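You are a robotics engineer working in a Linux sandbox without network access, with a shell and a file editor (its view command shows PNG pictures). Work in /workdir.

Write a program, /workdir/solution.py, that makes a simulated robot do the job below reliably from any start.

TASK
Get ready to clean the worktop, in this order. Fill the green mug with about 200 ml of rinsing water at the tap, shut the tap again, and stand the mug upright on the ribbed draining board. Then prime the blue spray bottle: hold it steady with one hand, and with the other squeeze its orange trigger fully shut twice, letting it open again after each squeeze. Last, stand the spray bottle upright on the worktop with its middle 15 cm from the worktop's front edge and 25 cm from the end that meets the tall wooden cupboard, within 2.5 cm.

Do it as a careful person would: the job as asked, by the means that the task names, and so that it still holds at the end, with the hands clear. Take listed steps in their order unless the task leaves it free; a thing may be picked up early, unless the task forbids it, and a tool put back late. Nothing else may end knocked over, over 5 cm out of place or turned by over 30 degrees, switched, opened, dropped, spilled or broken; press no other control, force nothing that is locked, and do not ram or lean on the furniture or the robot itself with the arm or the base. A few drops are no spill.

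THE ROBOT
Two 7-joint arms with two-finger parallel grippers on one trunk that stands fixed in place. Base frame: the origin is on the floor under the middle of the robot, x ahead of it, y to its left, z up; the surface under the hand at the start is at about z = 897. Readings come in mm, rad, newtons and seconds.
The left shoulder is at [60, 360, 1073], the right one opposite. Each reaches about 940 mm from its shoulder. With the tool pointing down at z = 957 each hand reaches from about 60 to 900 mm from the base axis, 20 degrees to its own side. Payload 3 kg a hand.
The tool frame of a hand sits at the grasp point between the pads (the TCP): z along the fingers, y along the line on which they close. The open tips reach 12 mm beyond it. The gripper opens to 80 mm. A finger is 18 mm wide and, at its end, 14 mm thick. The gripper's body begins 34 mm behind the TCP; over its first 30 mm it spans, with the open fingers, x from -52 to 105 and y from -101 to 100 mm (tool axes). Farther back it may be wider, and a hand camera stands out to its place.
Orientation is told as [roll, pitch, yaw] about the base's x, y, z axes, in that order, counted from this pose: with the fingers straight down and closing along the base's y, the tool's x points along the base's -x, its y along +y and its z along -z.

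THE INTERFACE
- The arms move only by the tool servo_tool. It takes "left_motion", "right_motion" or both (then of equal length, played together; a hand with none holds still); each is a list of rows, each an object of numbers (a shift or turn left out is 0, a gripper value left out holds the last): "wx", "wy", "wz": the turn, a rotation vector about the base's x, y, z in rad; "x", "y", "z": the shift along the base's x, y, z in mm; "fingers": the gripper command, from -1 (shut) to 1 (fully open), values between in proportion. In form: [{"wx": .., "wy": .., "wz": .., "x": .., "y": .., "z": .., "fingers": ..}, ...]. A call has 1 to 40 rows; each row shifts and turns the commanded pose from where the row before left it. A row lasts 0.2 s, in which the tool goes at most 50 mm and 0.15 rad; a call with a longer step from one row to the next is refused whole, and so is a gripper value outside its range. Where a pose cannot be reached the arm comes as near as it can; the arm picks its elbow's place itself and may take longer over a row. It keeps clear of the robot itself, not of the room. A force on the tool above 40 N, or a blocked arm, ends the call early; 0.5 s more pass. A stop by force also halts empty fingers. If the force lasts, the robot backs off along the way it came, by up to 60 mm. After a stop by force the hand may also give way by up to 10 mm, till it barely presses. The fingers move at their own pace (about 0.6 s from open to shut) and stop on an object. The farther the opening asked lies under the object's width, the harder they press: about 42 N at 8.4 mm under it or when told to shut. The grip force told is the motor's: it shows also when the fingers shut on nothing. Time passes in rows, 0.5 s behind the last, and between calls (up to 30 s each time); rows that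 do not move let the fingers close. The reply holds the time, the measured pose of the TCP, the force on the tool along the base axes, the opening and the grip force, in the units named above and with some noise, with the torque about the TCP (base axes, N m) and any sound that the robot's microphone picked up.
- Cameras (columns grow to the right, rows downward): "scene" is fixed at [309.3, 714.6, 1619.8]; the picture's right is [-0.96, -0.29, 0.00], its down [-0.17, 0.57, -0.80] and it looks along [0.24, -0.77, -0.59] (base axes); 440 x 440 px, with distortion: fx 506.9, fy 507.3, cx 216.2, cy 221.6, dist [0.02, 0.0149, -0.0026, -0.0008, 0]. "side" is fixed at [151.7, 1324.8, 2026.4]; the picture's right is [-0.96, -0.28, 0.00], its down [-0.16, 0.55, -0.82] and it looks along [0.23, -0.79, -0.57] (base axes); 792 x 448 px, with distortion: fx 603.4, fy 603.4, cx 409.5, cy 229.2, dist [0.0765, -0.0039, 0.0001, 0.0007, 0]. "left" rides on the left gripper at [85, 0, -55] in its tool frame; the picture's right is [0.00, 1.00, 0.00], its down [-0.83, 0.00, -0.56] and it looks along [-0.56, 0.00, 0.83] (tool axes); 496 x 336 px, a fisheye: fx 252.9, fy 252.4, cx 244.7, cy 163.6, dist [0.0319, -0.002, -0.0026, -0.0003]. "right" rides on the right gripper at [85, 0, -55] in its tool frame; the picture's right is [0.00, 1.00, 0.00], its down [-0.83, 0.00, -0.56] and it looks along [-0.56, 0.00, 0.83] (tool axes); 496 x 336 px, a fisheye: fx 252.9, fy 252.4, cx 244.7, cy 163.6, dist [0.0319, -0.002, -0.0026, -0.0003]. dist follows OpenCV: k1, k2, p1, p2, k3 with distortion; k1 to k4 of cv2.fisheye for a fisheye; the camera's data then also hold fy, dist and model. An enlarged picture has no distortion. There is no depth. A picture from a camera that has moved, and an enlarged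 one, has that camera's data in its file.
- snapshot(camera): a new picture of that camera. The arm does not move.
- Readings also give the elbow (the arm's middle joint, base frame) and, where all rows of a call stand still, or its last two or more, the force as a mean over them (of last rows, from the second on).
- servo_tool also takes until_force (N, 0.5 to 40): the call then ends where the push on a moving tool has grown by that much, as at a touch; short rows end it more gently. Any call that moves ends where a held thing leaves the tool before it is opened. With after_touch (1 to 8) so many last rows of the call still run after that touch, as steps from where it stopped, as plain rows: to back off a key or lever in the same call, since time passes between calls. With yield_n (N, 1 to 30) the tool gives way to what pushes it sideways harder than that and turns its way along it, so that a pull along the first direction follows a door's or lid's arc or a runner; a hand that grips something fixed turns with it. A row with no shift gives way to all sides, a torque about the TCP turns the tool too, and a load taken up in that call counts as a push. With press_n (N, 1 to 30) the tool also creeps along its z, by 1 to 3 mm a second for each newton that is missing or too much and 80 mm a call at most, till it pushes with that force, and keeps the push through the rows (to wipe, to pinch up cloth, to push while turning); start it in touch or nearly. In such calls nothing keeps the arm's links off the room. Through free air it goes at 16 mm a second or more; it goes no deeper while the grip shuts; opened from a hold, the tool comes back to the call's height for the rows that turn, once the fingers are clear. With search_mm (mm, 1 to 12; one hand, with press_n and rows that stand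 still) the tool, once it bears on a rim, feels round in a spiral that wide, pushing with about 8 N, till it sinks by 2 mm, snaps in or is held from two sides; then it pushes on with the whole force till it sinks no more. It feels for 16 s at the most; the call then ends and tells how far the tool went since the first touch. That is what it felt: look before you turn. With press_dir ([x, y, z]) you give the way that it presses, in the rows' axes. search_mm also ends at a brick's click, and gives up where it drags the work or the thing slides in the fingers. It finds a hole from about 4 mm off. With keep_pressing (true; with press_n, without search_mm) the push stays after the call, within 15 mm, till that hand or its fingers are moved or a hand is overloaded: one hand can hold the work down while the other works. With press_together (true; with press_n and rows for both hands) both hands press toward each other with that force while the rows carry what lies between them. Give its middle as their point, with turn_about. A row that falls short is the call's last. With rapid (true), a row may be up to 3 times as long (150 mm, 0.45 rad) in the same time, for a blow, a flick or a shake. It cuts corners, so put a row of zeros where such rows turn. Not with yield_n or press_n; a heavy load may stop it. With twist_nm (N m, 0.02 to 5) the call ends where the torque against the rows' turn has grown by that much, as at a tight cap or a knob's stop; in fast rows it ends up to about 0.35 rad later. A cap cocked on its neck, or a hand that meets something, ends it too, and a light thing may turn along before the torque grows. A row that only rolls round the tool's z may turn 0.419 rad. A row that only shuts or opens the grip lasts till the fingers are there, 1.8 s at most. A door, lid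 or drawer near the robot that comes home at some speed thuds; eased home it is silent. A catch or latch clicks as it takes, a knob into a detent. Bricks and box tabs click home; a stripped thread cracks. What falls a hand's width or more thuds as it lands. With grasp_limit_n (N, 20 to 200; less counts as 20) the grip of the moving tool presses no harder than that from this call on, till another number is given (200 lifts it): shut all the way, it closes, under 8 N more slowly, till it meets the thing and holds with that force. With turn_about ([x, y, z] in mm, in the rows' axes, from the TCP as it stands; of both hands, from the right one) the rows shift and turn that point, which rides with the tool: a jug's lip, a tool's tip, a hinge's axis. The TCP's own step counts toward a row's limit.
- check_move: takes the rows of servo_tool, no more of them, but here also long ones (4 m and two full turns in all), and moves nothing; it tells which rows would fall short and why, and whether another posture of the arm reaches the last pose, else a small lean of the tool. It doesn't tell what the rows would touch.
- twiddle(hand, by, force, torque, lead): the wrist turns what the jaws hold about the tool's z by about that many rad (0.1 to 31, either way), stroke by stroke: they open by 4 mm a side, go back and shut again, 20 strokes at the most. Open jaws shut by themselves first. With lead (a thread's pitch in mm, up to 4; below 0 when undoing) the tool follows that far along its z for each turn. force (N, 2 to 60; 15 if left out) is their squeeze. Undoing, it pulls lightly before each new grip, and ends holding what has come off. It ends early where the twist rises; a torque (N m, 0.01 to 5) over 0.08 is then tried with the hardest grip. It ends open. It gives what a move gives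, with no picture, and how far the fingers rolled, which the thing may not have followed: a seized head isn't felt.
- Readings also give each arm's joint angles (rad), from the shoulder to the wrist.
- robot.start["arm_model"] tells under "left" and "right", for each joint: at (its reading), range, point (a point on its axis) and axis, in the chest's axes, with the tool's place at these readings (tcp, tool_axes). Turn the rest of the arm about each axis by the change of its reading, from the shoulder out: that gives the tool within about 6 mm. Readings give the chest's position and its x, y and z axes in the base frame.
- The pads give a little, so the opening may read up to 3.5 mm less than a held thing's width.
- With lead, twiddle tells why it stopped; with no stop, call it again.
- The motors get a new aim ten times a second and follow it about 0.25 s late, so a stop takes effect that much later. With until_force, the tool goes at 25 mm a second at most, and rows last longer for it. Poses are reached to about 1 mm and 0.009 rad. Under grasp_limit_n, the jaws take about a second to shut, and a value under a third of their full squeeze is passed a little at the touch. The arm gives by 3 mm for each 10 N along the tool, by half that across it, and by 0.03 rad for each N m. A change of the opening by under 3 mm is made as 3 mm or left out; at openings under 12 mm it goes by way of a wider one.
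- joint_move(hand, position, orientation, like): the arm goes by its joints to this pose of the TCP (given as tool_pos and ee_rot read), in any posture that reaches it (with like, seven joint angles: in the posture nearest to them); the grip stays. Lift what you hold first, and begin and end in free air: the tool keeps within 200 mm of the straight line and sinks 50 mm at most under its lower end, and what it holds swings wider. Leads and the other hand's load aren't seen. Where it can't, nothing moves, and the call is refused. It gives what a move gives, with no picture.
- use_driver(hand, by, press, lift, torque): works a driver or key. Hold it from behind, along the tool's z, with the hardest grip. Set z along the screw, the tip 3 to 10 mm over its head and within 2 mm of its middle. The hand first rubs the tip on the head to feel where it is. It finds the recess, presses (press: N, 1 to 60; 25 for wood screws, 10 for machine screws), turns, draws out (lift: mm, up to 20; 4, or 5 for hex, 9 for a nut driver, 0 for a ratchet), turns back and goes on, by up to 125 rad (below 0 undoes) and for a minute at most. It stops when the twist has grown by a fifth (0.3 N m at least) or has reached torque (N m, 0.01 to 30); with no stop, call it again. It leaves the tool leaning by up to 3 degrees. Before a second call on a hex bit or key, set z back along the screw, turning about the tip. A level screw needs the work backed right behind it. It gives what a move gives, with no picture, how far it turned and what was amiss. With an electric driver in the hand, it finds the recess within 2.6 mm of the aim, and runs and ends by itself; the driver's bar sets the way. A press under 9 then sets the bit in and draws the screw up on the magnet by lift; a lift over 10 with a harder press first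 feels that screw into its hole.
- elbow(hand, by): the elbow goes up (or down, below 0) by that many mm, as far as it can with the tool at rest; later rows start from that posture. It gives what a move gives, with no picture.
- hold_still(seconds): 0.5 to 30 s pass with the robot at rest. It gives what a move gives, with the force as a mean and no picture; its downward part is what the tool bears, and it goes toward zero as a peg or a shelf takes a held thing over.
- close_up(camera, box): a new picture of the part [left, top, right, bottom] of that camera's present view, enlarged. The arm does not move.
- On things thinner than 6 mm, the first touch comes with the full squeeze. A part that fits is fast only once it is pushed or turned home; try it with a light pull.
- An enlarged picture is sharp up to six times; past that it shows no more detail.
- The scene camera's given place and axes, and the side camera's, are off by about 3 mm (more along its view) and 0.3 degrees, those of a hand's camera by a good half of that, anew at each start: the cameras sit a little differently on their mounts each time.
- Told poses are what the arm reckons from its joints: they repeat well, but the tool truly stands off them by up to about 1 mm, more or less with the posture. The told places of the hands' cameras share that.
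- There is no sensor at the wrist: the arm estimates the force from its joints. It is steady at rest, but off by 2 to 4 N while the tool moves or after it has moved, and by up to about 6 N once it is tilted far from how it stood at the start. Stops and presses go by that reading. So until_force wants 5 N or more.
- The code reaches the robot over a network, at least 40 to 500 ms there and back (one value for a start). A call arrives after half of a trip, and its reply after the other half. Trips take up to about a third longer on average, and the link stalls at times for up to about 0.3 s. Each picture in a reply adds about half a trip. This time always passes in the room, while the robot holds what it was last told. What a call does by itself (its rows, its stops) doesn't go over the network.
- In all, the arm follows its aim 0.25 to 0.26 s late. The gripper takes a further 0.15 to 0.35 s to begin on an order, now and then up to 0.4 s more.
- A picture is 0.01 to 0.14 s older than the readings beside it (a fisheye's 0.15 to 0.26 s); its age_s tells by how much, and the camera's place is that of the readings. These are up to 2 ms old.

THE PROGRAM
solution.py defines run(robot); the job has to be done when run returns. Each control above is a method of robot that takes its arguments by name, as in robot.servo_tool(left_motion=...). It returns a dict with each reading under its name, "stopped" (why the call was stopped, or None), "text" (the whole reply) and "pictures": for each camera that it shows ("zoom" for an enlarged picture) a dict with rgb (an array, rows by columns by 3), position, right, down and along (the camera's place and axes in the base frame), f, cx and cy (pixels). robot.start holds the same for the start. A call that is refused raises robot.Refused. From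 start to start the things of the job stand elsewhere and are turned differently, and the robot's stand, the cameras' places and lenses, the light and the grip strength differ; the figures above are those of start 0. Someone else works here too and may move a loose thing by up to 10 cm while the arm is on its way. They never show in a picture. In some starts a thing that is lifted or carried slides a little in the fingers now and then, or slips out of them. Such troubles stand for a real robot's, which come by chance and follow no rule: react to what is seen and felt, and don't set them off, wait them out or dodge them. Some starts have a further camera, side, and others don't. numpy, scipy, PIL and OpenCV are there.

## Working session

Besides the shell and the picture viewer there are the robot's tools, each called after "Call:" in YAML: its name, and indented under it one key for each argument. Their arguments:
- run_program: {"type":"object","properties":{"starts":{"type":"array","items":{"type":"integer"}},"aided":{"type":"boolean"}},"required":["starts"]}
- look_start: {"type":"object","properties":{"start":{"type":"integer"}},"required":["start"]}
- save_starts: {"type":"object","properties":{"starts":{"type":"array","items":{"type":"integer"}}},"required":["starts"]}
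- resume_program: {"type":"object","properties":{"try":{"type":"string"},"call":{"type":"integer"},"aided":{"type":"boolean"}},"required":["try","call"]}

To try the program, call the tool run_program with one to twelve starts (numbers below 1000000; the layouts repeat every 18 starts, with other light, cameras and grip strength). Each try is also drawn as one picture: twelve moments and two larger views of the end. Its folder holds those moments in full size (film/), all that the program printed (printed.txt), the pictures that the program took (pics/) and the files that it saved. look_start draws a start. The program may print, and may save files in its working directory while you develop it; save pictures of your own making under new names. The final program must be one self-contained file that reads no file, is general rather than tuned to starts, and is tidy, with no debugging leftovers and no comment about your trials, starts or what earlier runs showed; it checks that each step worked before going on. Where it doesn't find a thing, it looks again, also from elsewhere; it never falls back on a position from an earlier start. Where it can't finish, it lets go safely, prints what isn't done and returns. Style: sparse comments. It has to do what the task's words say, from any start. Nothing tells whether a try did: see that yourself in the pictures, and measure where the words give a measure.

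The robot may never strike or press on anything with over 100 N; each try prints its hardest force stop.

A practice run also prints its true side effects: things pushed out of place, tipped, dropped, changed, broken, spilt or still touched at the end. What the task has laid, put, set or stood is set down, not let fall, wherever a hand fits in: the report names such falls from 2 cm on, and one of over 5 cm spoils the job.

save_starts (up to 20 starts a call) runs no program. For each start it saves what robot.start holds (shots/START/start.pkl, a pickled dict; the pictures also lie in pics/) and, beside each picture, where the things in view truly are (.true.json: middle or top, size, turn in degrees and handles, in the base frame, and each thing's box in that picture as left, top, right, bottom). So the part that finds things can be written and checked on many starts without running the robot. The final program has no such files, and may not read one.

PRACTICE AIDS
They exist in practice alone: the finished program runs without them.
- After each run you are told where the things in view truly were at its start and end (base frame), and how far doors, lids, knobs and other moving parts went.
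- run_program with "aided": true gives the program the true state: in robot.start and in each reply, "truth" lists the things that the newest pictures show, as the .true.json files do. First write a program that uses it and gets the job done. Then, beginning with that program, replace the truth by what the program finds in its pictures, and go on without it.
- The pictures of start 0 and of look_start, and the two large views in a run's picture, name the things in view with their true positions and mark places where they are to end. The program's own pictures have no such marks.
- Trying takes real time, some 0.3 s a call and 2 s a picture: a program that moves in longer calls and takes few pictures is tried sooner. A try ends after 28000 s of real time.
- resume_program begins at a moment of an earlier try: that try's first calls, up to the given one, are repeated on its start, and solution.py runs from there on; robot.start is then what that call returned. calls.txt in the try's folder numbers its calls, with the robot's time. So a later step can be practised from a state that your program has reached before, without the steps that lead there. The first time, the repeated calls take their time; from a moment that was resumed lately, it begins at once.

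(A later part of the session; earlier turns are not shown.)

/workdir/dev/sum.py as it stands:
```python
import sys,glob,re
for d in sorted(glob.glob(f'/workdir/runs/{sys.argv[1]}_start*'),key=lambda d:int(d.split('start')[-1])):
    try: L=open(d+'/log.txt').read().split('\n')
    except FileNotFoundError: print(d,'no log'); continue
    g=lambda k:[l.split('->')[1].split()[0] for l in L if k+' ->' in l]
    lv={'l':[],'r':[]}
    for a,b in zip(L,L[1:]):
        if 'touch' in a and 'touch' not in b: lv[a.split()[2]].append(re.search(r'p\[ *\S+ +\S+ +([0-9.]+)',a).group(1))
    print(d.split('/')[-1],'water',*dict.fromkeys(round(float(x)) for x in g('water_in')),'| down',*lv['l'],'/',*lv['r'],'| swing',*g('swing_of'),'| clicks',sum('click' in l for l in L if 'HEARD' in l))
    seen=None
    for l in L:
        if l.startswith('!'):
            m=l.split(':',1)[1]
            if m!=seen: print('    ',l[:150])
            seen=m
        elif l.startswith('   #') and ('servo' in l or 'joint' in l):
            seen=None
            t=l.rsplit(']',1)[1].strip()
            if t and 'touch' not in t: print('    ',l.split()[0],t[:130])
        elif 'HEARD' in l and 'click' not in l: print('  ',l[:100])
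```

Call:
run_program:
  starts: [18,19,20,21,22,23,24,25,26,29,30,31]
  aided: true

```text
start 18: the program ran to its end; ended at 300 s after 139 calls; force stops 0; side effects: none; picture: runs/012_start18/film.png
truly, at the start (base frame, mm): mug middle [378.0, -236.0, 947.0], turned -123.0 degrees; draining board top [760.0, 125.0, 892.0], turned -90.0 degrees; spray bottle middle [489.0, 1.0, 1035.0], turned 90.0 degrees; spray bottle trigger middle [486.0, -35.0, 1126.0], turned to -0.0 degrees (shut 0.0, open 20.0); worktop middle [675.0, 599.0, 881.0], turned -90.0 degrees; tap lever middle [897.0, -89.0, 1041.0], turned to -0.0 degrees (shut 0.0, open 28.0)
truly, at the end (base frame, mm): mug middle [727.0, 111.0, 940.0], turned -170.0 degrees; draining board top [760.0, 125.0, 892.0], turned -90.0 degrees; spray bottle middle [399.0, -303.0, 1035.0], turned 87.0 degrees; spray bottle trigger middle [396.0, -340.0, 1125.0], turned to -0.0 degrees (shut 0.0, open 20.0); worktop middle [675.0, 599.0, 881.0], turned -90.0 degrees
truly, parts that move: spray bottle trigger turns from 0 (shut) to 20 (open) degrees: -0 at the start, -0 to 20 on the way, -0 at the end; tap lever turns from 0 (shut) to 28 (open) degrees: -0 at the start, -0 to 7.1 on the way, 0 at the end; front ring knob turns from 0 (shut) to 270 (open) degrees: 0 at the start, 0 to 0 on the way, 0 at the end; back ring knob turns from 0 (shut) to 270 (open) degrees: 0 at the start, 0 to 0 on the way, 0 at the end; tap spout turns from 0 (shut) to 62 (open) degrees: 45 at the start, 45 to 45 on the way, 45 at the end; tap temperature dome turns from -45 (shut) to 45 (open) degrees: 0 at the start, -0.6 to 0 on the way, -0.1 at the end; washing-up liquid pump slides from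 0 (shut) to 7 (open) mm: -0 at the start, -0 to -0 on the way, -0 at the end
The mug stands on the draining board with 205 ml of water.
The spray bottle is primed.
The spray bottle stands in its place.

start 19: the program ran to its end; ended at 296 s after 140 calls; force stops 0; side effects: none; picture: runs/012_start19/film.png
truly, at the start (base frame, mm): mug middle [390.0, -180.0, 947.0], turned 15.0 degrees; draining board top [760.0, 225.0, 892.0], turned -90.0 degrees; spray bottle middle [460.0, 133.0, 1035.0], turned 90.0 degrees; spray bottle trigger middle [460.0, 97.0, 1125.0], turned to -0.0 degrees (shut 0.0, open 20.0); worktop middle [675.0, 699.0, 881.0], turned -90.0 degrees; cooker hood high fan button middle [604.0, 437.0, 1562.0], slid to -0.0 (shut 0.0, open 2.0)
truly, at the end (base frame, mm): mug middle [736.0, 175.0, 939.0], turned -125.0 degrees; draining board top [760.0, 225.0, 892.0], turned -90.0 degrees; spray bottle middle [400.0, -203.0, 1035.0], turned 84.0 degrees; spray bottle trigger middle [396.0, -239.0, 1125.0], turned to -0.0 degrees (shut 0.0, open 20.0); worktop middle [675.0, 699.0, 881.0], turned -90.0 degrees; cooker hood high fan button middle [604.0, 437.0, 1562.0], slid to -0.0 (shut 0.0, open 2.0); cooker hood low fan button middle [604.0, 472.0, 1562.0], slid to -0.0 (shut 0.0, open 2.0); cooker hood light button middle [604.0, 522.0, 1562.0], slid to -0.0 (shut 0.0, open 2.0)
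truly, parts that move: spray bottle trigger turns from 0 (shut) to 20 (open) degrees: -0 at the start, -0 to 20 on the way, -0 at the end; cooker hood high fan button slides from 0 (shut) to 2 (open) mm: -0 at the start, -0 to -0 on the way, -0 at the end; cooker hood low fan button slides from 0 (shut) to 2 (open) mm: -0 at the start, -0 to -0 on the way, -0 at the end; cooker hood light button slides from 0 (shut) to 2 (open) mm: -0 at the start, -0 to -0 on the way, -0 at the end; front ring knob turns from 0 (shut) to 270 (open) degrees: 0 at the start, 0 to 0 on the way, 0 at the end; dishwasher program dial turns from 0 (shut) to 240 (open) degrees: 0 at the start, 0 to 0 on the way, 0 at the end; back ring knob turns from 0 (shut) to 270 (open) degrees: 0 at the start, 0 to 0 on the way, 0 at the end; tap lever turns from 0 (shut) to 28 (open) degrees: -0 at the start, -0 to 6.9 on the way, 0 at the end
The mug stands on the draining board with 213 ml of water.
The spray bottle is primed.
The spray bottle stands in its place.

start 20: the program ran to its end; ended at 268 s after 143 calls; force stops 0; side effects: none; picture: runs/012_start20/film.png
truly, at the start (base frame, mm): mug middle [407.0, -240.0, 947.0], turned -105.0 degrees; draining board top [760.0, 175.0, 892.0], turned -90.0 degrees; spray bottle middle [433.0, 20.0, 1035.0], turned 90.0 degrees; spray bottle trigger middle [433.0, -16.0, 1125.0], turned to -0.0 degrees (shut 0.0, open 20.0); worktop middle [675.0, 649.0, 881.0], turned -90.0 degrees; cooker hood high fan button middle [604.0, 387.0, 1562.0], slid to -0.0 (shut 0.0, open 2.0); cooker hood low fan button middle [604.0, 422.0, 1562.0], slid to -0.0 (shut 0.0, open 2.0); cooker hood light button middle [604.0, 472.0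, 1562.0], slid to -0.0 (shut 0.0, open 2.0)
truly, at the end (base frame, mm): mug middle [730.0, 151.0, 940.0], turned -137.0 degrees; draining board top [760.0, 175.0, 892.0], turned -90.0 degrees; spray bottle middle [398.0, -252.0, 1035.0], turned 83.0 degrees; spray bottle trigger middle [393.0, -288.0, 1125.0], turned to -0.0 degrees (shut 0.0, open 20.0); worktop middle [675.0, 649.0, 881.0], turned -90.0 degrees; cooker hood high fan button middle [604.0, 387.0, 1562.0], slid to -0.0 (shut 0.0, open 2.0); cooker hood low fan button middle [604.0, 422.0, 1562.0], slid to -0.0 (shut 0.0, open 2.0); cooker hood light button middle [604.0, 472.0, 1562.0], slid to -0.0 (shut 0.0, open 2.0)
truly, parts that move: spray bottle trigger turns from 0 (shut) to 20 (open) degrees: -0 at the start, -0 to 20 on the way, -0 at the end; cooker hood high fan button slides from 0 (shut) to 2 (open) mm: -0 at the start, -0 to -0 on the way, -0 at the end; cooker hood low fan button slides from 0 (shut) to 2 (open) mm: -0 at the start, -0 to -0 on the way, -0 at the end; cooker hood light button slides from 0 (shut) to 2 (open) mm: -0 at the start, -0 to -0 on the way, -0 at the end; front ring knob turns from 0 (shut) to 270 (open) degrees: 0 at the start, 0 to 0 on the way, 0 at the end; dishwasher program dial turns from 0 (shut) to 240 (open) degrees: 0 at the start, 0 to 0 on the way, 0 at the end; back ring knob turns from 0 (shut) to 270 (open) degrees: 0 at the start, 0 to 0 on the way, 0 at the end; tap lever turns from 0 (shut) to 28 (open) degrees: -0 at the start, -0 to 7.3 on the way, 0 at the end
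The mug stands on the draining board with 195 ml of water.
The spray bottle is primed.
The spray bottle stands in its place.

start 21: the program ran to its end; ended at 270 s after 142 calls; force stops 0; side effects: none; picture: runs/012_start21/film.png
truly, at the start (base frame, mm): mug middle [364.0, -190.0, 947.0], turned -116.0 degrees; draining board top [760.0, 225.0, 892.0], turned -90.0 degrees; spray bottle middle [428.0, 121.0, 1035.0], turned 90.0 degrees; spray bottle trigger middle [428.0, 85.0, 1125.0], turned to -0.0 degrees (shut 0.0, open 20.0); worktop middle [675.0, 699.0, 881.0], turned -90.0 degrees; tap lever middle [897.0, 11.0, 1041.0], turned to -0.0 degrees (shut 0.0, open 28.0); tap temperature dome middle [929.0, 14.0, 1018.0], turned to 0.0 degrees (shut -45.0, open 45.0); tap spout middle [881.0, -22.0, 971.0], turned to 45.0 degrees (shut 0.0, open 62.0); cooker hood high fan button middle [604.0, 437.0, 1562.0], slid to -0.0 (shut 0.0, open 2.0)
truly, at the end (base frame, mm): mug middle [733.0, 203.0, 940.0], turned 131.0 degrees; draining board top [760.0, 225.0, 892.0], turned -90.0 degrees; spray bottle middle [398.0, -203.0, 1035.0], turned 83.0 degrees; spray bottle trigger middle [394.0, -240.0, 1125.0], turned to -0.0 degrees (shut 0.0, open 20.0); worktop middle [675.0, 699.0, 881.0], turned -90.0 degrees; cooker hood high fan button middle [604.0, 437.0, 1562.0], slid to -0.0 (shut 0.0, open 2.0); cooker hood low fan button middle [604.0, 472.0, 1562.0], slid to -0.0 (shut 0.0, open 2.0); cooker hood light button middle [604.0, 522.0, 1562.0], slid to -0.0 (shut 0.0, open 2.0)
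truly, parts that move: spray bottle trigger turns from 0 (shut) to 20 (open) degrees: -0 at the start, -0 to 20 on the way, -0 at the end; tap lever turns from 0 (shut) to 28 (open) degrees: -0 at the start, -0 to 7.1 on the way, -0 at the end; tap temperature dome turns from -45 (shut) to 45 (open) degrees: 0 at the start, -1.9 to 0 on the way, -1.9 at the end; tap spout turns from 0 (shut) to 62 (open) degrees: 45 at the start, 45 to 45 on the way, 45 at the end; cooker hood high fan button slides from 0 (shut) to 2 (open) mm: -0 at the start, -0 to -0 on the way, -0 at the end; cooker hood low fan button slides from 0 (shut) to 2 (open) mm: -0 at the start, -0 to -0 on the way, -0 at the end; cooker hood light button slides from 0 (shut) to 2 (open) mm: -0 at the start, -0 to -0 on the way, -0 at the end; front ring knob turns from 0 (shut) to 270 (open) degrees: 0 at the start, 0 to 0 on the way, 0 at the end
The mug stands on the draining board with 203 ml of water.
The spray bottle is primed.
The spray bottle stands in its place.

start 22: the program ran to its end; ended at 304 s after 141 calls; force stops 0; side effects: none; picture: runs/012_start22/film.png
truly, at the start (base frame, mm): mug middle [400.0, -83.0, 947.0], turned -125.0 degrees; draining board top [760.0, 175.0, 892.0], turned -90.0 degrees; spray bottle middle [442.0, 119.0, 1035.0], turned 90.0 degrees; spray bottle trigger middle [442.0, 83.0, 1125.0], turned to -0.0 degrees (shut 0.0, open 20.0); worktop middle [675.0, 648.0, 881.0], turned -90.0 degrees; cooker hood high fan button middle [604.0, 386.0, 1562.0], slid to -0.0 (shut 0.0, open 2.0); front ring knob middle [613.0, 491.0, 913.0], turned to 0.0 degrees (shut 0.0, open 270.0); tap lever middle [897.0, -39.0, 1041.0],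 turned to -0.0 degrees (shut 0.0, open 28.0); tap spout middle [881.0, -73.0, 971.0], turned to 45.0 degrees (shut 0.0, open 62.0); saucepan lid middle [813.0, 483.0, 1019.0], turned 125.0 degrees; cooker hood low fan button middle [604.0, 421.0, 1562.0], slid to -0.0 (shut 0.0, open 2.0); tap temperature dome middle [929.0, -36.0, 1018.0], turned to 0.0 degrees (shut -45.0, open 45.0); saucepan middle [765.0, 551.0, 953.0], turned 125.0 degrees
truly, at the end (base frame, mm): mug middle [732.0, 154.0, 940.0], turned -145.0 degrees; draining board top [760.0, 175.0, 892.0], turned -90.0 degrees; spray bottle middle [403.0, -254.0, 1035.0], turned 84.0 degrees; spray bottle trigger middle [399.0, -291.0, 1125.0], turned to -0.0 degrees (shut 0.0, open 20.0); worktop middle [675.0, 648.0, 881.0], turned -90.0 degrees; cooker hood high fan button middle [604.0, 386.0, 1562.0], slid to -0.0 (shut 0.0, open 2.0); cooker hood low fan button middle [604.0, 421.0, 1562.0], slid to -0.0 (shut 0.0, open 2.0)
truly, parts that move: spray bottle trigger turns from 0 (shut) to 20 (open) degrees: -0 at the start, -0 to 20 on the way, -0 at the end; cooker hood high fan button slides from 0 (shut) to 2 (open) mm: -0 at the start, -0 to -0 on the way, -0 at the end; front ring knob turns from 0 (shut) to 270 (open) degrees: 0 at the start, 0 to 0 on the way, 0 at the end; tap lever turns from 0 (shut) to 28 (open) degrees: -0 at the start, -0 to 7.3 on the way, 0 at the end; tap spout turns from 0 (shut) to 62 (open) degrees: 45 at the start, 45 to 45 on the way, 45 at the end; cooker hood low fan button slides from 0 (shut) to 2 (open) mm: -0 at the start, -0 to -0 on the way, -0 at the end; tap temperature dome turns from -45 (shut) to 45 (open) degrees: 0 at the start, -2.5 to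 0 on the way, -1.8 at the end; back ring knob turns from 0 (shut) to 270 (open) degrees: 0 at the start, 0 to 0 on the way, 0 at the end
The mug stands on the draining board with 205 ml of water.
The spray bottle is primed.
The spray bottle stands in its place.

start 23: the program ran to its end; ended at 359 s after 149 calls; force stops 0; side effects: none; picture: runs/012_start23/film.png
truly, at the start (base frame, mm): mug middle [452.0, -132.0, 947.0], turned -19.0 degrees; draining board top [760.0, 225.0, 892.0], turned -90.0 degrees; spray bottle middle [447.0, 157.0, 1035.0], turned 90.0 degrees; spray bottle trigger middle [447.0, 121.0, 1125.0], turned to -0.0 degrees (shut 0.0, open 20.0); worktop middle [675.0, 699.0, 881.0], turned -90.0 degrees; front ring knob middle [613.0, 541.0, 913.0], turned to 0.0 degrees (shut 0.0, open 270.0); saucepan lid middle [813.0, 533.0, 1019.0], turned 125.0 degrees; tap lever middle [897.0, 11.0, 1041.0], turned to -0.0 degrees (shut 0.0, open 28.0); tap spout middle [881.0, -22.0, 971.0], turned to 45.0 degrees (shut 0.0, open 62.0)
truly, at the end (base frame, mm): mug middle [733.0, 175.0, 939.0], turned -129.0 degrees; draining board top [760.0, 225.0, 892.0], turned -90.0 degrees; spray bottle middle [398.0, -207.0, 1035.0], turned 83.0 degrees; spray bottle trigger middle [393.0, -244.0, 1125.0], turned to -0.0 degrees (shut 0.0, open 20.0); worktop middle [675.0, 699.0, 881.0], turned -90.0 degrees
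truly, parts that move: spray bottle trigger turns from 0 (shut) to 20 (open) degrees: -0 at the start, -0 to 20 on the way, -0 at the end; front ring knob turns from 0 (shut) to 270 (open) degrees: 0 at the start, 0 to 0 on the way, 0 at the end; tap lever turns from 0 (shut) to 28 (open) degrees: -0 at the start, -0 to 7.2 on the way, 0 at the end; tap spout turns from 0 (shut) to 62 (open) degrees: 45 at the start, 45 to 45 on the way, 45 at the end; back ring knob turns from 0 (shut) to 270 (open) degrees: 0 at the start, 0 to 0 on the way, 0 at the end; tap temperature dome turns from -45 (shut) to 45 (open) degrees: 0 at the start, -2 to 0 on the way, -1.9 at the end; washing-up liquid pump slides from 0 (shut) to 7 (open) mm: -0 at the start, -0 to -0 on the way, -0 at the end
Trouble with the mug: the right arm has no clear way.
The mug stands on the draining board with 200 ml of water.
The spray bottle is primed.
The spray bottle stands in its place.

start 24: the program ran to its end; ended at 323 s after 168 calls; force stops 0; side effects: none; picture: runs/012_start24/film.png
truly, at the start (base frame, mm): mug middle [373.0, -97.0, 947.0], turned -122.0 degrees; draining board top [760.0, 225.0, 892.0], turned -90.0 degrees; spray bottle middle [431.0, 78.0, 1035.0], turned 90.0 degrees; spray bottle trigger middle [431.0, 42.0, 1125.0], turned to -0.0 degrees (shut 0.0, open 20.0); worktop middle [675.0, 699.0, 881.0], turned -90.0 degrees; cooker hood high fan button middle [604.0, 437.0, 1562.0], slid to -0.0 (shut 0.0, open 2.0)
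truly, at the end (base frame, mm): mug middle [729.0, 184.0, 940.0], turned -157.0 degrees; draining board top [760.0, 225.0, 892.0], turned -90.0 degrees; spray bottle middle [401.0, -191.0, 1035.0], turned 82.0 degrees; spray bottle trigger middle [396.0, -227.0, 1125.0], turned to -0.0 degrees (shut 0.0, open 20.0); worktop middle [675.0, 699.0, 881.0], turned -90.0 degrees; cooker hood high fan button middle [604.0, 437.0, 1562.0], slid to -0.0 (shut 0.0, open 2.0)
truly, parts that move: spray bottle trigger turns from 0 (shut) to 20 (open) degrees: -0 at the start, -0 to 20 on the way, -0 at the end; cooker hood high fan button slides from 0 (shut) to 2 (open) mm: -0 at the start, -0 to -0 on the way, -0 at the end; front ring knob turns from 0 (shut) to 270 (open) degrees: 0 at the start, 0 to 0 on the way, 0 at the end; dishwasher program dial turns from 0 (shut) to 240 (open) degrees: 0 at the start, 0 to 0 on the way, 0 at the end; back ring knob turns from 0 (shut) to 270 (open) degrees: 0 at the start, 0 to 0 on the way, 0 at the end; tap lever turns from 0 (shut) to 28 (open) degrees: -0 at the start, -0 to 7 on the way, -0 at the end; tap spout turns from 0 (shut) to 62 (open) degrees: 45 at the start, 45 to 45 on the way, 45 at the end; tap temperature dome turns from -45 (shut) to 45 (open) degrees: 0 at the start, -0.6 to 0 on the way, -0.1 at the end
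Trouble with the spray bottle: it has slid in the fingers.
The mug stands on the draining board with 199 ml of water.
The spray bottle is primed.
The spray bottle stands in its place.

start 25: the program ran to its end; ended at 345 s after 165 calls; force stops 0; side effects: none; picture: runs/012_start25/film.png
truly, at the start (base frame, mm): mug middle [414.0, -239.0, 947.0], turned 75.0 degrees; draining board top [760.0, 225.0, 892.0], turned -90.0 degrees; spray bottle middle [491.0, 161.0, 1035.0], turned 90.0 degrees; spray bottle trigger middle [491.0, 125.0, 1125.0], turned to -0.0 degrees (shut 0.0, open 20.0); worktop middle [675.0, 699.0, 881.0], turned -90.0 degrees; cooker hood high fan button middle [604.0, 437.0, 1562.0], slid to -0.0 (shut 0.0, open 2.0); cooker hood low fan button middle [604.0, 472.0, 1562.0], slid to -0.0 (shut 0.0, open 2.0); cooker hood light button middle [604.0, 522.0, 1562.0], slid to -0.0 (shut 0.0, open 2.0)
truly, at the end (base frame, mm): mug middle [762.0, 183.0, 940.0], turned -17.0 degrees; draining board top [760.0, 225.0, 892.0], turned -90.0 degrees; spray bottle middle [400.0, -205.0, 1035.0], turned 84.0 degrees; spray bottle trigger middle [396.0, -241.0, 1125.0], turned to -0.0 degrees (shut 0.0, open 20.0); worktop middle [675.0, 699.0, 881.0], turned -90.0 degrees; cooker hood high fan button middle [604.0, 437.0, 1562.0], slid to -0.0 (shut 0.0, open 2.0); cooker hood low fan button middle [604.0, 472.0, 1562.0], slid to -0.0 (shut 0.0, open 2.0); cooker hood light button middle [604.0, 522.0, 1562.0], slid to -0.0 (shut 0.0, open 2.0)
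truly, parts that move: spray bottle trigger turns from 0 (shut) to 20 (open) degrees: -0 at the start, -0 to 20 on the way, -0 at the end; cooker hood high fan button slides from 0 (shut) to 2 (open) mm: -0 at the start, -0 to -0 on the way, -0 at the end; cooker hood low fan button slides from 0 (shut) to 2 (open) mm: -0 at the start, -0 to -0 on the way, -0 at the end; cooker hood light button slides from 0 (shut) to 2 (open) mm: -0 at the start, -0 to -0 on the way, -0 at the end; front ring knob turns from 0 (shut) to 270 (open) degrees: 0 at the start, 0 to 0 on the way, 0 at the end; dishwasher program dial turns from 0 (shut) to 240 (open) degrees: 0 at the start, 0 to 0 on the way, 0 at the end; back ring knob turns from 0 (shut) to 270 (open) degrees: 0 at the start, 0 to 0 on the way, 0 at the end; tap spout turns from 0 (shut) to 62 (open) degrees: 45 at the start, 45 to 45 on the way, 45 at the end
The mug stands on the draining board with 209 ml of water.
The spray bottle is primed.
The spray bottle stands in its place.

start 26: the program ran to its end; ended at 304 s after 143 calls; force stops 0; side effects: none; picture: runs/012_start26/film.png
truly, at the start (base frame, mm): mug middle [466.0, -178.0, 947.0], turned 73.0 degrees; draining board top [760.0, 225.0, 892.0], turned -90.0 degrees; spray bottle middle [485.0, 103.0, 1035.0], turned 90.0 degrees; spray bottle trigger middle [485.0, 67.0, 1125.0], turned to -0.0 degrees (shut 0.0, open 20.0); worktop middle [675.0, 699.0, 881.0], turned -90.0 degrees; tap lever middle [897.0, 11.0, 1041.0], turned to -0.0 degrees (shut 0.0, open 28.0)
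truly, at the end (base frame, mm): mug middle [755.0, 202.0, 940.0], turned 52.0 degrees; draining board top [760.0, 225.0, 892.0], turned -90.0 degrees; spray bottle middle [400.0, -202.0, 1035.0], turned 84.0 degrees; spray bottle trigger middle [396.0, -238.0, 1125.0], turned to -0.0 degrees (shut 0.0, open 20.0); worktop middle [675.0, 699.0, 881.0], turned -90.0 degrees
truly, parts that move: spray bottle trigger turns from 0 (shut) to 20 (open) degrees: -0 at the start, -0 to 20 on the way, -0 at the end; tap lever turns from 0 (shut) to 28 (open) degrees: -0 at the start, -0 to 7.3 on the way, 0 at the end; front ring knob turns from 0 (shut) to 270 (open) degrees: 0 at the start, 0 to 0 on the way, 0 at the end; dishwasher program dial turns from 0 (shut) to 240 (open) degrees: 0 at the start, 0 to 0 on the way, 0 at the end; tap spout turns from 0 (shut) to 62 (open) degrees: 45 at the start, 45 to 45 on the way, 45 at the end; back ring knob turns from 0 (shut) to 270 (open) degrees: 0 at the start, 0 to 0 on the way, 0 at the end; tap temperature dome turns from -45 (shut) to 45 (open) degrees: 0 at the start, -2.2 to 0 on the way, -1.8 at the end; washing-up liquid pump slides from 0 (shut) to 7 (open) mm: -0 at the start, -0 to -0 on the way, -0 at the end
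The mug stands on the draining board with 204 ml of water.
The spray bottle is primed.
The spray bottle stands in its place.

start 29: the program ran to its end; ended at 293 s after 155 calls; force stops 0; side effects: none; picture: runs/012_start29/film.png
truly, at the start (base frame, mm): mug middle [342.0, -27.0, 947.0], turned -78.0 degrees; draining board top [760.0, 225.0, 892.0], turned -90.0 degrees; spray bottle middle [467.0, 279.0, 1035.0], turned 90.0 degrees; spray bottle trigger middle [467.0, 243.0, 1125.0], turned to -0.0 degrees (shut 0.0, open 20.0); worktop middle [675.0, 699.0, 881.0], turned -90.0 degrees; cooker hood high fan button middle [604.0, 437.0, 1562.0], slid to -0.0 (shut 0.0, open 2.0); cooker hood low fan button middle [604.0, 472.0, 1562.0], slid to -0.0 (shut 0.0, open 2.0); saucepan lid middle [813.0, 533.0, 1019.0], turned 125.0 degrees; cooker hood light button middle [604.0, 522.0, 1562.0], slid to -0.0 (shut 0.0, open 2.0); front ring knob middle [613.0, 541.0, 913.0], turned to 0.0 degrees (shut 0.0, open 270.0); tap lever middle [897.0, 11.0, 1041.0], turned to -0.0 degrees (shut 0.0, open 28.0)
truly, at the end (base frame, mm): mug middle [732.0, 175.0, 939.0], turned -129.0 degrees; draining board top [760.0, 225.0, 892.0], turned -90.0 degrees; spray bottle middle [398.0, -204.0, 1035.0], turned 83.0 degrees; spray bottle trigger middle [394.0, -241.0, 1125.0], turned to -0.0 degrees (shut 0.0, open 20.0); worktop middle [675.0, 699.0, 881.0], turned -90.0 degrees; cooker hood high fan button middle [604.0, 437.0, 1562.0], slid to -0.0 (shut 0.0, open 2.0); cooker hood low fan button middle [604.0, 472.0, 1562.0], slid to -0.0 (shut 0.0, open 2.0); cooker hood light button middle [604.0, 522.0, 1562.0], slid to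 -0.0 (shut 0.0, open 2.0)
truly, parts that move: spray bottle trigger turns from 0 (shut) to 20 (open) degrees: -0 at the start, -0 to 20 on the way, -0 at the end; cooker hood high fan button slides from 0 (shut) to 2 (open) mm: -0 at the start, -0 to -0 on the way, -0 at the end; cooker hood low fan button slides from 0 (shut) to 2 (open) mm: -0 at the start, -0 to -0 on the way, -0 at the end; cooker hood light button slides from 0 (shut) to 2 (open) mm: -0 at the start, -0 to -0 on the way, -0 at the end; front ring knob turns from 0 (shut) to 270 (open) degrees: 0 at the start, 0 to 0 on the way, 0 at the end; tap lever turns from 0 (shut) to 28 (open) degrees: -0 at the start, -0 to 7.3 on the way, 0 at the end; back ring knob turns from 0 (shut) to 270 (open) degrees: 0 at the start, 0 to 0 on the way, 0 at the end; tap spout turns from 0 (shut) to 62 (open) degrees: 45 at the start, 45 to 45 on the way, 45 at the end
The mug stands on the draining board with 218 ml of water.
Trouble with the spray bottle: it has slid in the fingers.
The spray bottle is primed.
The spray bottle stands in its place.

start 30: the program ran to its end; ended at 322 s after 138 calls; force stops 0; side effects: none; picture: runs/012_start30/film.png
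truly, at the start (base frame, mm): mug middle [401.0, -171.0, 947.0], turned 12.0 degrees; draining board top [760.0, 175.0, 892.0], turned -90.0 degrees; spray bottle middle [447.0, 112.0, 1035.0], turned 90.0 degrees; worktop middle [675.0, 648.0, 881.0], turned -90.0 degrees; cooker hood high fan button middle [604.0, 386.0, 1562.0], slid to -0.0 (shut 0.0, open 2.0); cooker hood low fan button middle [604.0, 421.0, 1562.0], slid to -0.0 (shut 0.0, open 2.0); cooker hood light button middle [604.0, 471.0, 1562.0], slid to -0.0 (shut 0.0, open 2.0); saucepan lid middle [813.0, 483.0, 1019.0], turned 125.0 degrees; front ring knob middle [613.0, 491.0, 913.0], turned to 0.0 degrees (shut 0.0, open 270.0)
truly, at the end (base frame, mm): mug middle [733.0, 154.0, 940.0], turned -131.0 degrees; draining board top [760.0, 175.0, 892.0], turned -90.0 degrees; spray bottle middle [399.0, -253.0, 1035.0], turned 84.0 degrees; spray bottle trigger middle [395.0, -289.0, 1125.0], turned to -0.0 degrees (shut 0.0, open 20.0); worktop middle [675.0, 648.0, 881.0], turned -90.0 degrees; cooker hood high fan button middle [604.0, 386.0, 1562.0], slid to -0.0 (shut 0.0, open 2.0); cooker hood low fan button middle [604.0, 421.0, 1562.0], slid to -0.0 (shut 0.0, open 2.0); cooker hood light button middle [604.0, 471.0, 1562.0], slid to -0.0 (shut 0.0, open 2.0)
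truly, parts that move: cooker hood high fan button slides from 0 (shut) to 2 (open) mm: -0 at the start, -0 to -0 on the way, -0 at the end; cooker hood low fan button slides from 0 (shut) to 2 (open) mm: -0 at the start, -0 to -0 on the way, -0 at the end; cooker hood light button slides from 0 (shut) to 2 (open) mm: -0 at the start, -0 to -0 on the way, -0 at the end; front ring knob turns from 0 (shut) to 270 (open) degrees: 0 at the start, 0 to 0 on the way, 0 at the end; spray bottle trigger turns from 0 (shut) to 20 (open) degrees: -0 at the start, -0 to 20 on the way, -0 at the end; back ring knob turns from 0 (shut) to 270 (open) degrees: 0 at the start, 0 to 0 on the way, 0 at the end; tap lever turns from 0 (shut) to 28 (open) degrees: -0 at the start, -0 to 7.7 on the way, -0 at the end; tap spout turns from 0 (shut) to 62 (open) degrees: 45 at the start, 45 to 45 on the way, 45 at the end
The mug stands on the draining board with 194 ml of water.
The spray bottle is primed.
The spray bottle stands in its place.

start 31: the program ran to its end; ended at 319 s after 154 calls; force stops 0; side effects: none; picture: runs/012_start31/film.png
truly, at the start (base frame, mm): mug middle [413.0, -182.0, 947.0], turned 55.0 degrees; draining board top [760.0, 175.0, 892.0], turned -90.0 degrees; spray bottle middle [469.0, 82.0, 1035.0], turned 90.0 degrees; spray bottle trigger middle [469.0, 46.0, 1125.0], turned to -0.0 degrees (shut 0.0, open 20.0); worktop middle [675.0, 649.0, 881.0], turned -90.0 degrees; cooker hood high fan button middle [604.0, 387.0, 1562.0], slid to -0.0 (shut 0.0, open 2.0); cooker hood low fan button middle [604.0, 422.0, 1562.0], slid to -0.0 (shut 0.0, open 2.0); tap lever middle [897.0, -39.0, 1041.0], turned to -0.0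 degrees (shut 0.0, open 28.0)
truly, at the end (base frame, mm): mug middle [760.0, 173.0, 940.0], turned 39.0 degrees; draining board top [760.0, 175.0, 892.0], turned -90.0 degrees; spray bottle middle [400.0, -253.0, 1035.0], turned 84.0 degrees; spray bottle trigger middle [396.0, -289.0, 1125.0], turned to -0.0 degrees (shut 0.0, open 20.0); worktop middle [675.0, 649.0, 881.0], turned -90.0 degrees; cooker hood high fan button middle [604.0, 387.0, 1562.0], slid to -0.0 (shut 0.0, open 2.0); cooker hood low fan button middle [604.0, 422.0, 1562.0], slid to -0.0 (shut 0.0, open 2.0); cooker hood light button middle [604.0, 472.0, 1562.0], slid to -0.0 (shut 0.0, open 2.0)
truly, parts that move: spray bottle trigger turns from 0 (shut) to 20 (open) degrees: -0 at the start, -0 to 20 on the way, -0 at the end; cooker hood high fan button slides from 0 (shut) to 2 (open) mm: -0 at the start, -0 to -0 on the way, -0 at the end; cooker hood low fan button slides from 0 (shut) to 2 (open) mm: -0 at the start, -0 to -0 on the way, -0 at the end; tap lever turns from 0 (shut) to 28 (open) degrees: -0 at the start, -0 to 7.8 on the way, -0 at the end; cooker hood light button slides from 0 (shut) to 2 (open) mm: -0 at the start, -0 to -0 on the way, -0 at the end; front ring knob turns from 0 (shut) to 270 (open) degrees: 0 at the start, 0 to 0 on the way, 0 at the end; dishwasher program dial turns from 0 (shut) to 240 (open) degrees: 0 at the start, 0 to 0 on the way, 0 at the end; back ring knob turns from 0 (shut) to 270 (open) degrees: 0 at the start, 0 to 0 on the way, 0 at the end
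Trouble with the mug: it does not stand where it stood.
The mug stands on the draining board with 198 ml of water.
The spray bottle is primed.
The spray bottle stands in its place.
```

```bash
cd /workdir; export OMP_NUM_THREADS=1; python dev/sum.py 012; for d in runs/012_*; do echo $d $(grep -o "mug \[[^]]*\] h[-0-9]* t[0-9.]*" $d/log.txt | tail -1) $(grep "water_in\|^run_tap" $d/log.txt | sed 's/water_in ->//; s/run_tap/T/'); done
```

```text
012_start18 water 0 108 204 203 205 | down 1000.1 1000. 999.9 / 838.3 976.3 | swing 37.7 6.0 | clicks 2
012_start19 water 0 102 212 211 213 | down 999.8 999.7 1000.2 / 837. 973.5 | swing 37.1 4.3 | clicks 2
012_start20 water 0 111 194 195 | down 1000.6 999.6 1000. / 837.7 975.9 | swing 38.1 5.9 | clicks 2
012_start21 water 0 107 202 203 | down 999.9 1000.2 1000. / 837.1 972.6 | swing 37.4 4.8 | clicks 2
012_start22 water 0 115 205 | down 1000.8 999.5 1000. / 837.9 974.4 | swing 36.8 3.6 | clicks 2
012_start23 water 0 122 199 200 | down 1000.6 999.2 999.1 / 836.5 973.1 | swing 37.2 4.4 | clicks 2
     ! plan: the right arm has no clear way
012_start24 water 0 109 197 199 | down 1016.8 1000.8 1017.2 / 837.2 977.7 | swing 37.5 5.8 | clicks 2
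012_start25 water 0 108 208 209 | down 1000.5 999.8 999.9 / 836.8 972.9 | swing 36.4 2.7 | clicks 2
012_start26 water 0 111 204 | down 1000.3 1000. 1000.5 / 837.4 972.9 | swing 37.2 3.9 | clicks 2
012_start29 water 0 100 217 218 | down 1000.4 1016. 1000.2 / 837.1 974.7 | swing 37.0 3.3 | clicks 2
012_start30 water 0 133 193 194 | down 1000. 999.8 999.8 / 837.9 978.9 | swing 38.0 6.6 | clicks 2
012_start31 water 0 124 198 197 | down 1000.2 1000.1 1000.2 / 837.9 974.9 | swing 36.8 3.3 | clicks 2
     ! carry_mug: it does not stand where it stood
runs/012_start18 mug [745.7 114.3 940. ] h-170 t1 0.0 T 4.1 107.9 T 3.5 203.9 202.9 203.9 204.9
runs/012_start19 mug [746.9 190.6 939. ] h-125 t1 0.0 T 4.1 101.9 T 4.0 211.8 211.8 210.8 212.8
runs/012_start20 mug [743.9 164. 940. ] h-137 t1 0.0 T 4.1 110.9 T 3.3 194.0 194.0 194.0 195.0
runs/012_start21 mug [745.5 188.7 940. ] h131 t1 0.0 T 4.1 106.9 T 3.6 201.9 201.9 201.9 202.9
runs/012_start22 mug [747.6 164.9 940. ] h-145 t1 0.0 T 4.1 114.8 T 3.1 204.9 204.9 204.9 204.9
runs/012_start23 mug [745. 189.8 939. ] h-129 t1 0.0 T 4.1 121.7 T 2.7 198.9 198.9 199.9 199.9
runs/012_start24 mug [746.5 191.4 940. ] h-157 t1 0.0 T 4.1 108.9 T 3.5 197.0 197.0 197.0 198.9
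runs/012_start25 mug [743.8 188.6 940. ] h-17 t1 0.0 T 4.1 107.9 T 3.5 207.9 207.9 207.9 208.8
runs/012_start26 mug [743.3 187. 940. ] h52 t1 0.0 T 4.1 110.9 T 3.3 203.9 203.9 203.9 203.9
runs/012_start29 mug [744. 189.8 939. ] h-129 t1 0.0 T 4.1 100.0 T 4.1 216.8 216.8 216.8 217.8
runs/012_start30 mug [745.5 168.3 940. ] h-131 t1 0.0 T 4.1 132.6 T 2.1 193.0 193.0 193.0 194.0
runs/012_start31 mug [745.2 161. 940. ] h39 t1 0.0 T 4.1 123.7 T 2.6 198.0 197.0 197.0 198.0
```

```bash
cd /workdir; grep -n -B14 -A22 "^! plan" runs/012_start23/log.txt | cut -c1-200 | head -70
```

```text
68-find_mug
69-  plan -> leg(0.0,None,[],n1) cpu0.0
70-   #40 t81 r servo n10 p[ 453.1 -126.7 1241.7] e1.3 w80.2 g0.0 F[-0.7  0.8  1.7] q[0.34, -0.13, 0.12, 1.75, 0.15, 1.8, 0.46] 
71-   #41 rest w80.2 F[-1.5  0.7  0.5]
72-   #42 close_up r TRUTH mug [ 434.  -125.8  947. ] h-19 t0 bot [ 462.1  358.5 1035. ] h-92 t0 trig -0.0
73-  fit_mug -> P([ 434.3 -126.   903.4] h-18)
74-carry_mug
75-  plan -> leg(2.4,['145.2', '28'],[],n4) cpu2.4
76-   #43 t95 r servo n40 p[ 533.1 -106.6 1084.8] e1.4 w36.5 g0.1 F[-1.   0.3 -0.1] q[0.5, 0.12, -0.16, 1.87, 0.42, 1.47, -2.31] 
77-   #44 t97 r servo n6 p[ 464.4 -102.  1018.9] e1.2 w36.5 g0.1 F[ 1.  -0.1 -0.4] q[0.54, 0.0, -0.12, 2.2, 0.44, 1.25, -2.33] 
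78-   #45 rest w36.5 F[ 0.7 -1.  -0.7]
79-   #46 close_up r TRUTH mug [ 434.  -125.8  947. ] h-19 t0 bot [ 462.1  358.5 1035. ] h-92 t0 lev -0.0 trig -0.0
80-  fit_mug -> P([ 435.1 -125.9  899.7] h-18)
81-   #47 t102 r servo n9 p[456.8 -96.  979.2] e2.0 w36.5 g0.1 F[-0.6  2.4  0. ] q[0.55, 0.05, -0.1, 2.25, 0.47, 1.15, -2.36] 
82:! plan: the right arm has no clear way
83-! carry_mug: the right arm has no clear way
84-let_go
85-   #48 t104 r servo n1 p[457.  -96.  979.4] e1.9 w61.6 g0.0 F[-0.6  2.5  0. ] q[0.55, 0.05, -0.1, 2.25, 0.47, 1.15, -2.36] 
86-   #49 t106 r servo n6 p[ 473.6 -107.6 1019.5] e1.3 w61.6 g0.1 F[-1.2 -1.4 -0.6] q[0.52, 0.02, -0.12, 2.17, 0.44, 1.26, -2.34] 
87-find_mug
88-  plan -> leg(0.0,None,[],n1) cpu0.0
89-   #50 t111 r servo n21 p[ 454.4 -126.  1241.8] e1.4 w79.4 g0.1 F[-0.7  1.  -1.2] q[0.48, -0.13, -0.01, 1.74, 0.14, 1.8, 0.48] 
90-   #51 rest w79.4 F[-0.8  1.1 -1.2]
91-   #52 close_up r TRUTH mug [ 434.  -125.8  947. ] h-19 t0 bot [ 462.1  358.5 1035. ] h-92 t0 trig -0.0
92-  fit_mug -> P([ 434.3 -125.8  903.5] h-18)
93-carry_mug
94-  plan -> leg(2.4,['145.2', '28'],[],n4) cpu2.0
95-   #53 t124 r servo n40 p[ 533.4 -105.9 1084.6] e1.9 w35.7 g0.2 F[-0.9  0.8  0.7] q[0.66, 0.13, -0.32, 1.87, 0.44, 1.47, -2.32] 
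96-   #54 t127 r servo n6 p[ 465.6 -101.7 1018.6] e1.9 w35.7 g0.0 F[0.6 1.  0.4] q[0.69, 0.01, -0.28, 2.19, 0.44, 1.24, -2.33] 
97-   #55 rest w35.7 F[0.7 0.9 0.3]
98-   #56 close_up r TRUTH mug [ 434.  -125.8  947. ] h-19 t0 bot [ 462.1  358.5 1035. ] h-92 t0 lev -0.0 trig -0.0
99-  fit_mug -> P([ 435.2 -125.8  899.8] h-18)
100-   #57 t132 r servo n9 p[456.7 -95.  979.1] e2.2 w35.7 g0.0 F[ 0.3  0.8 -1. ] q[0.7, 0.05, -0.26, 2.25, 0.48, 1.15, -2.37] 
101-  plan -> leg(1.8,['[ 749.7 -131.3  756. ]', '40.2'],[],n5) cpu0.0
102-   #58 t133 r servo n1 p[456.9 -95.1 979.6] e1.8 w6.5 g29.1 F[-1.3  0.9 -0.1] q[0.7, 0.05, -0.26, 2.24, 0.47, 1.16, -2.36] 
103-   #59 t140 r servo n31 p[ 751.  -244.6 1004.3] e152.3 w6.5 g29.3 F[-0.9  1.6 -1.9] q[0.67, 0.44, -0.58, 1.84, 0.84, 0.65, -1.15] 
104-   #60 t145 r servo n20 p[ 775.2 -159.1  851.2] e2.0 w6.5 g29.0 F[ 1.4 -1.3 -2.7] q[0.63, 0.8, -0.4, 1.65, 1.09, 0.48, -1.23] 
```

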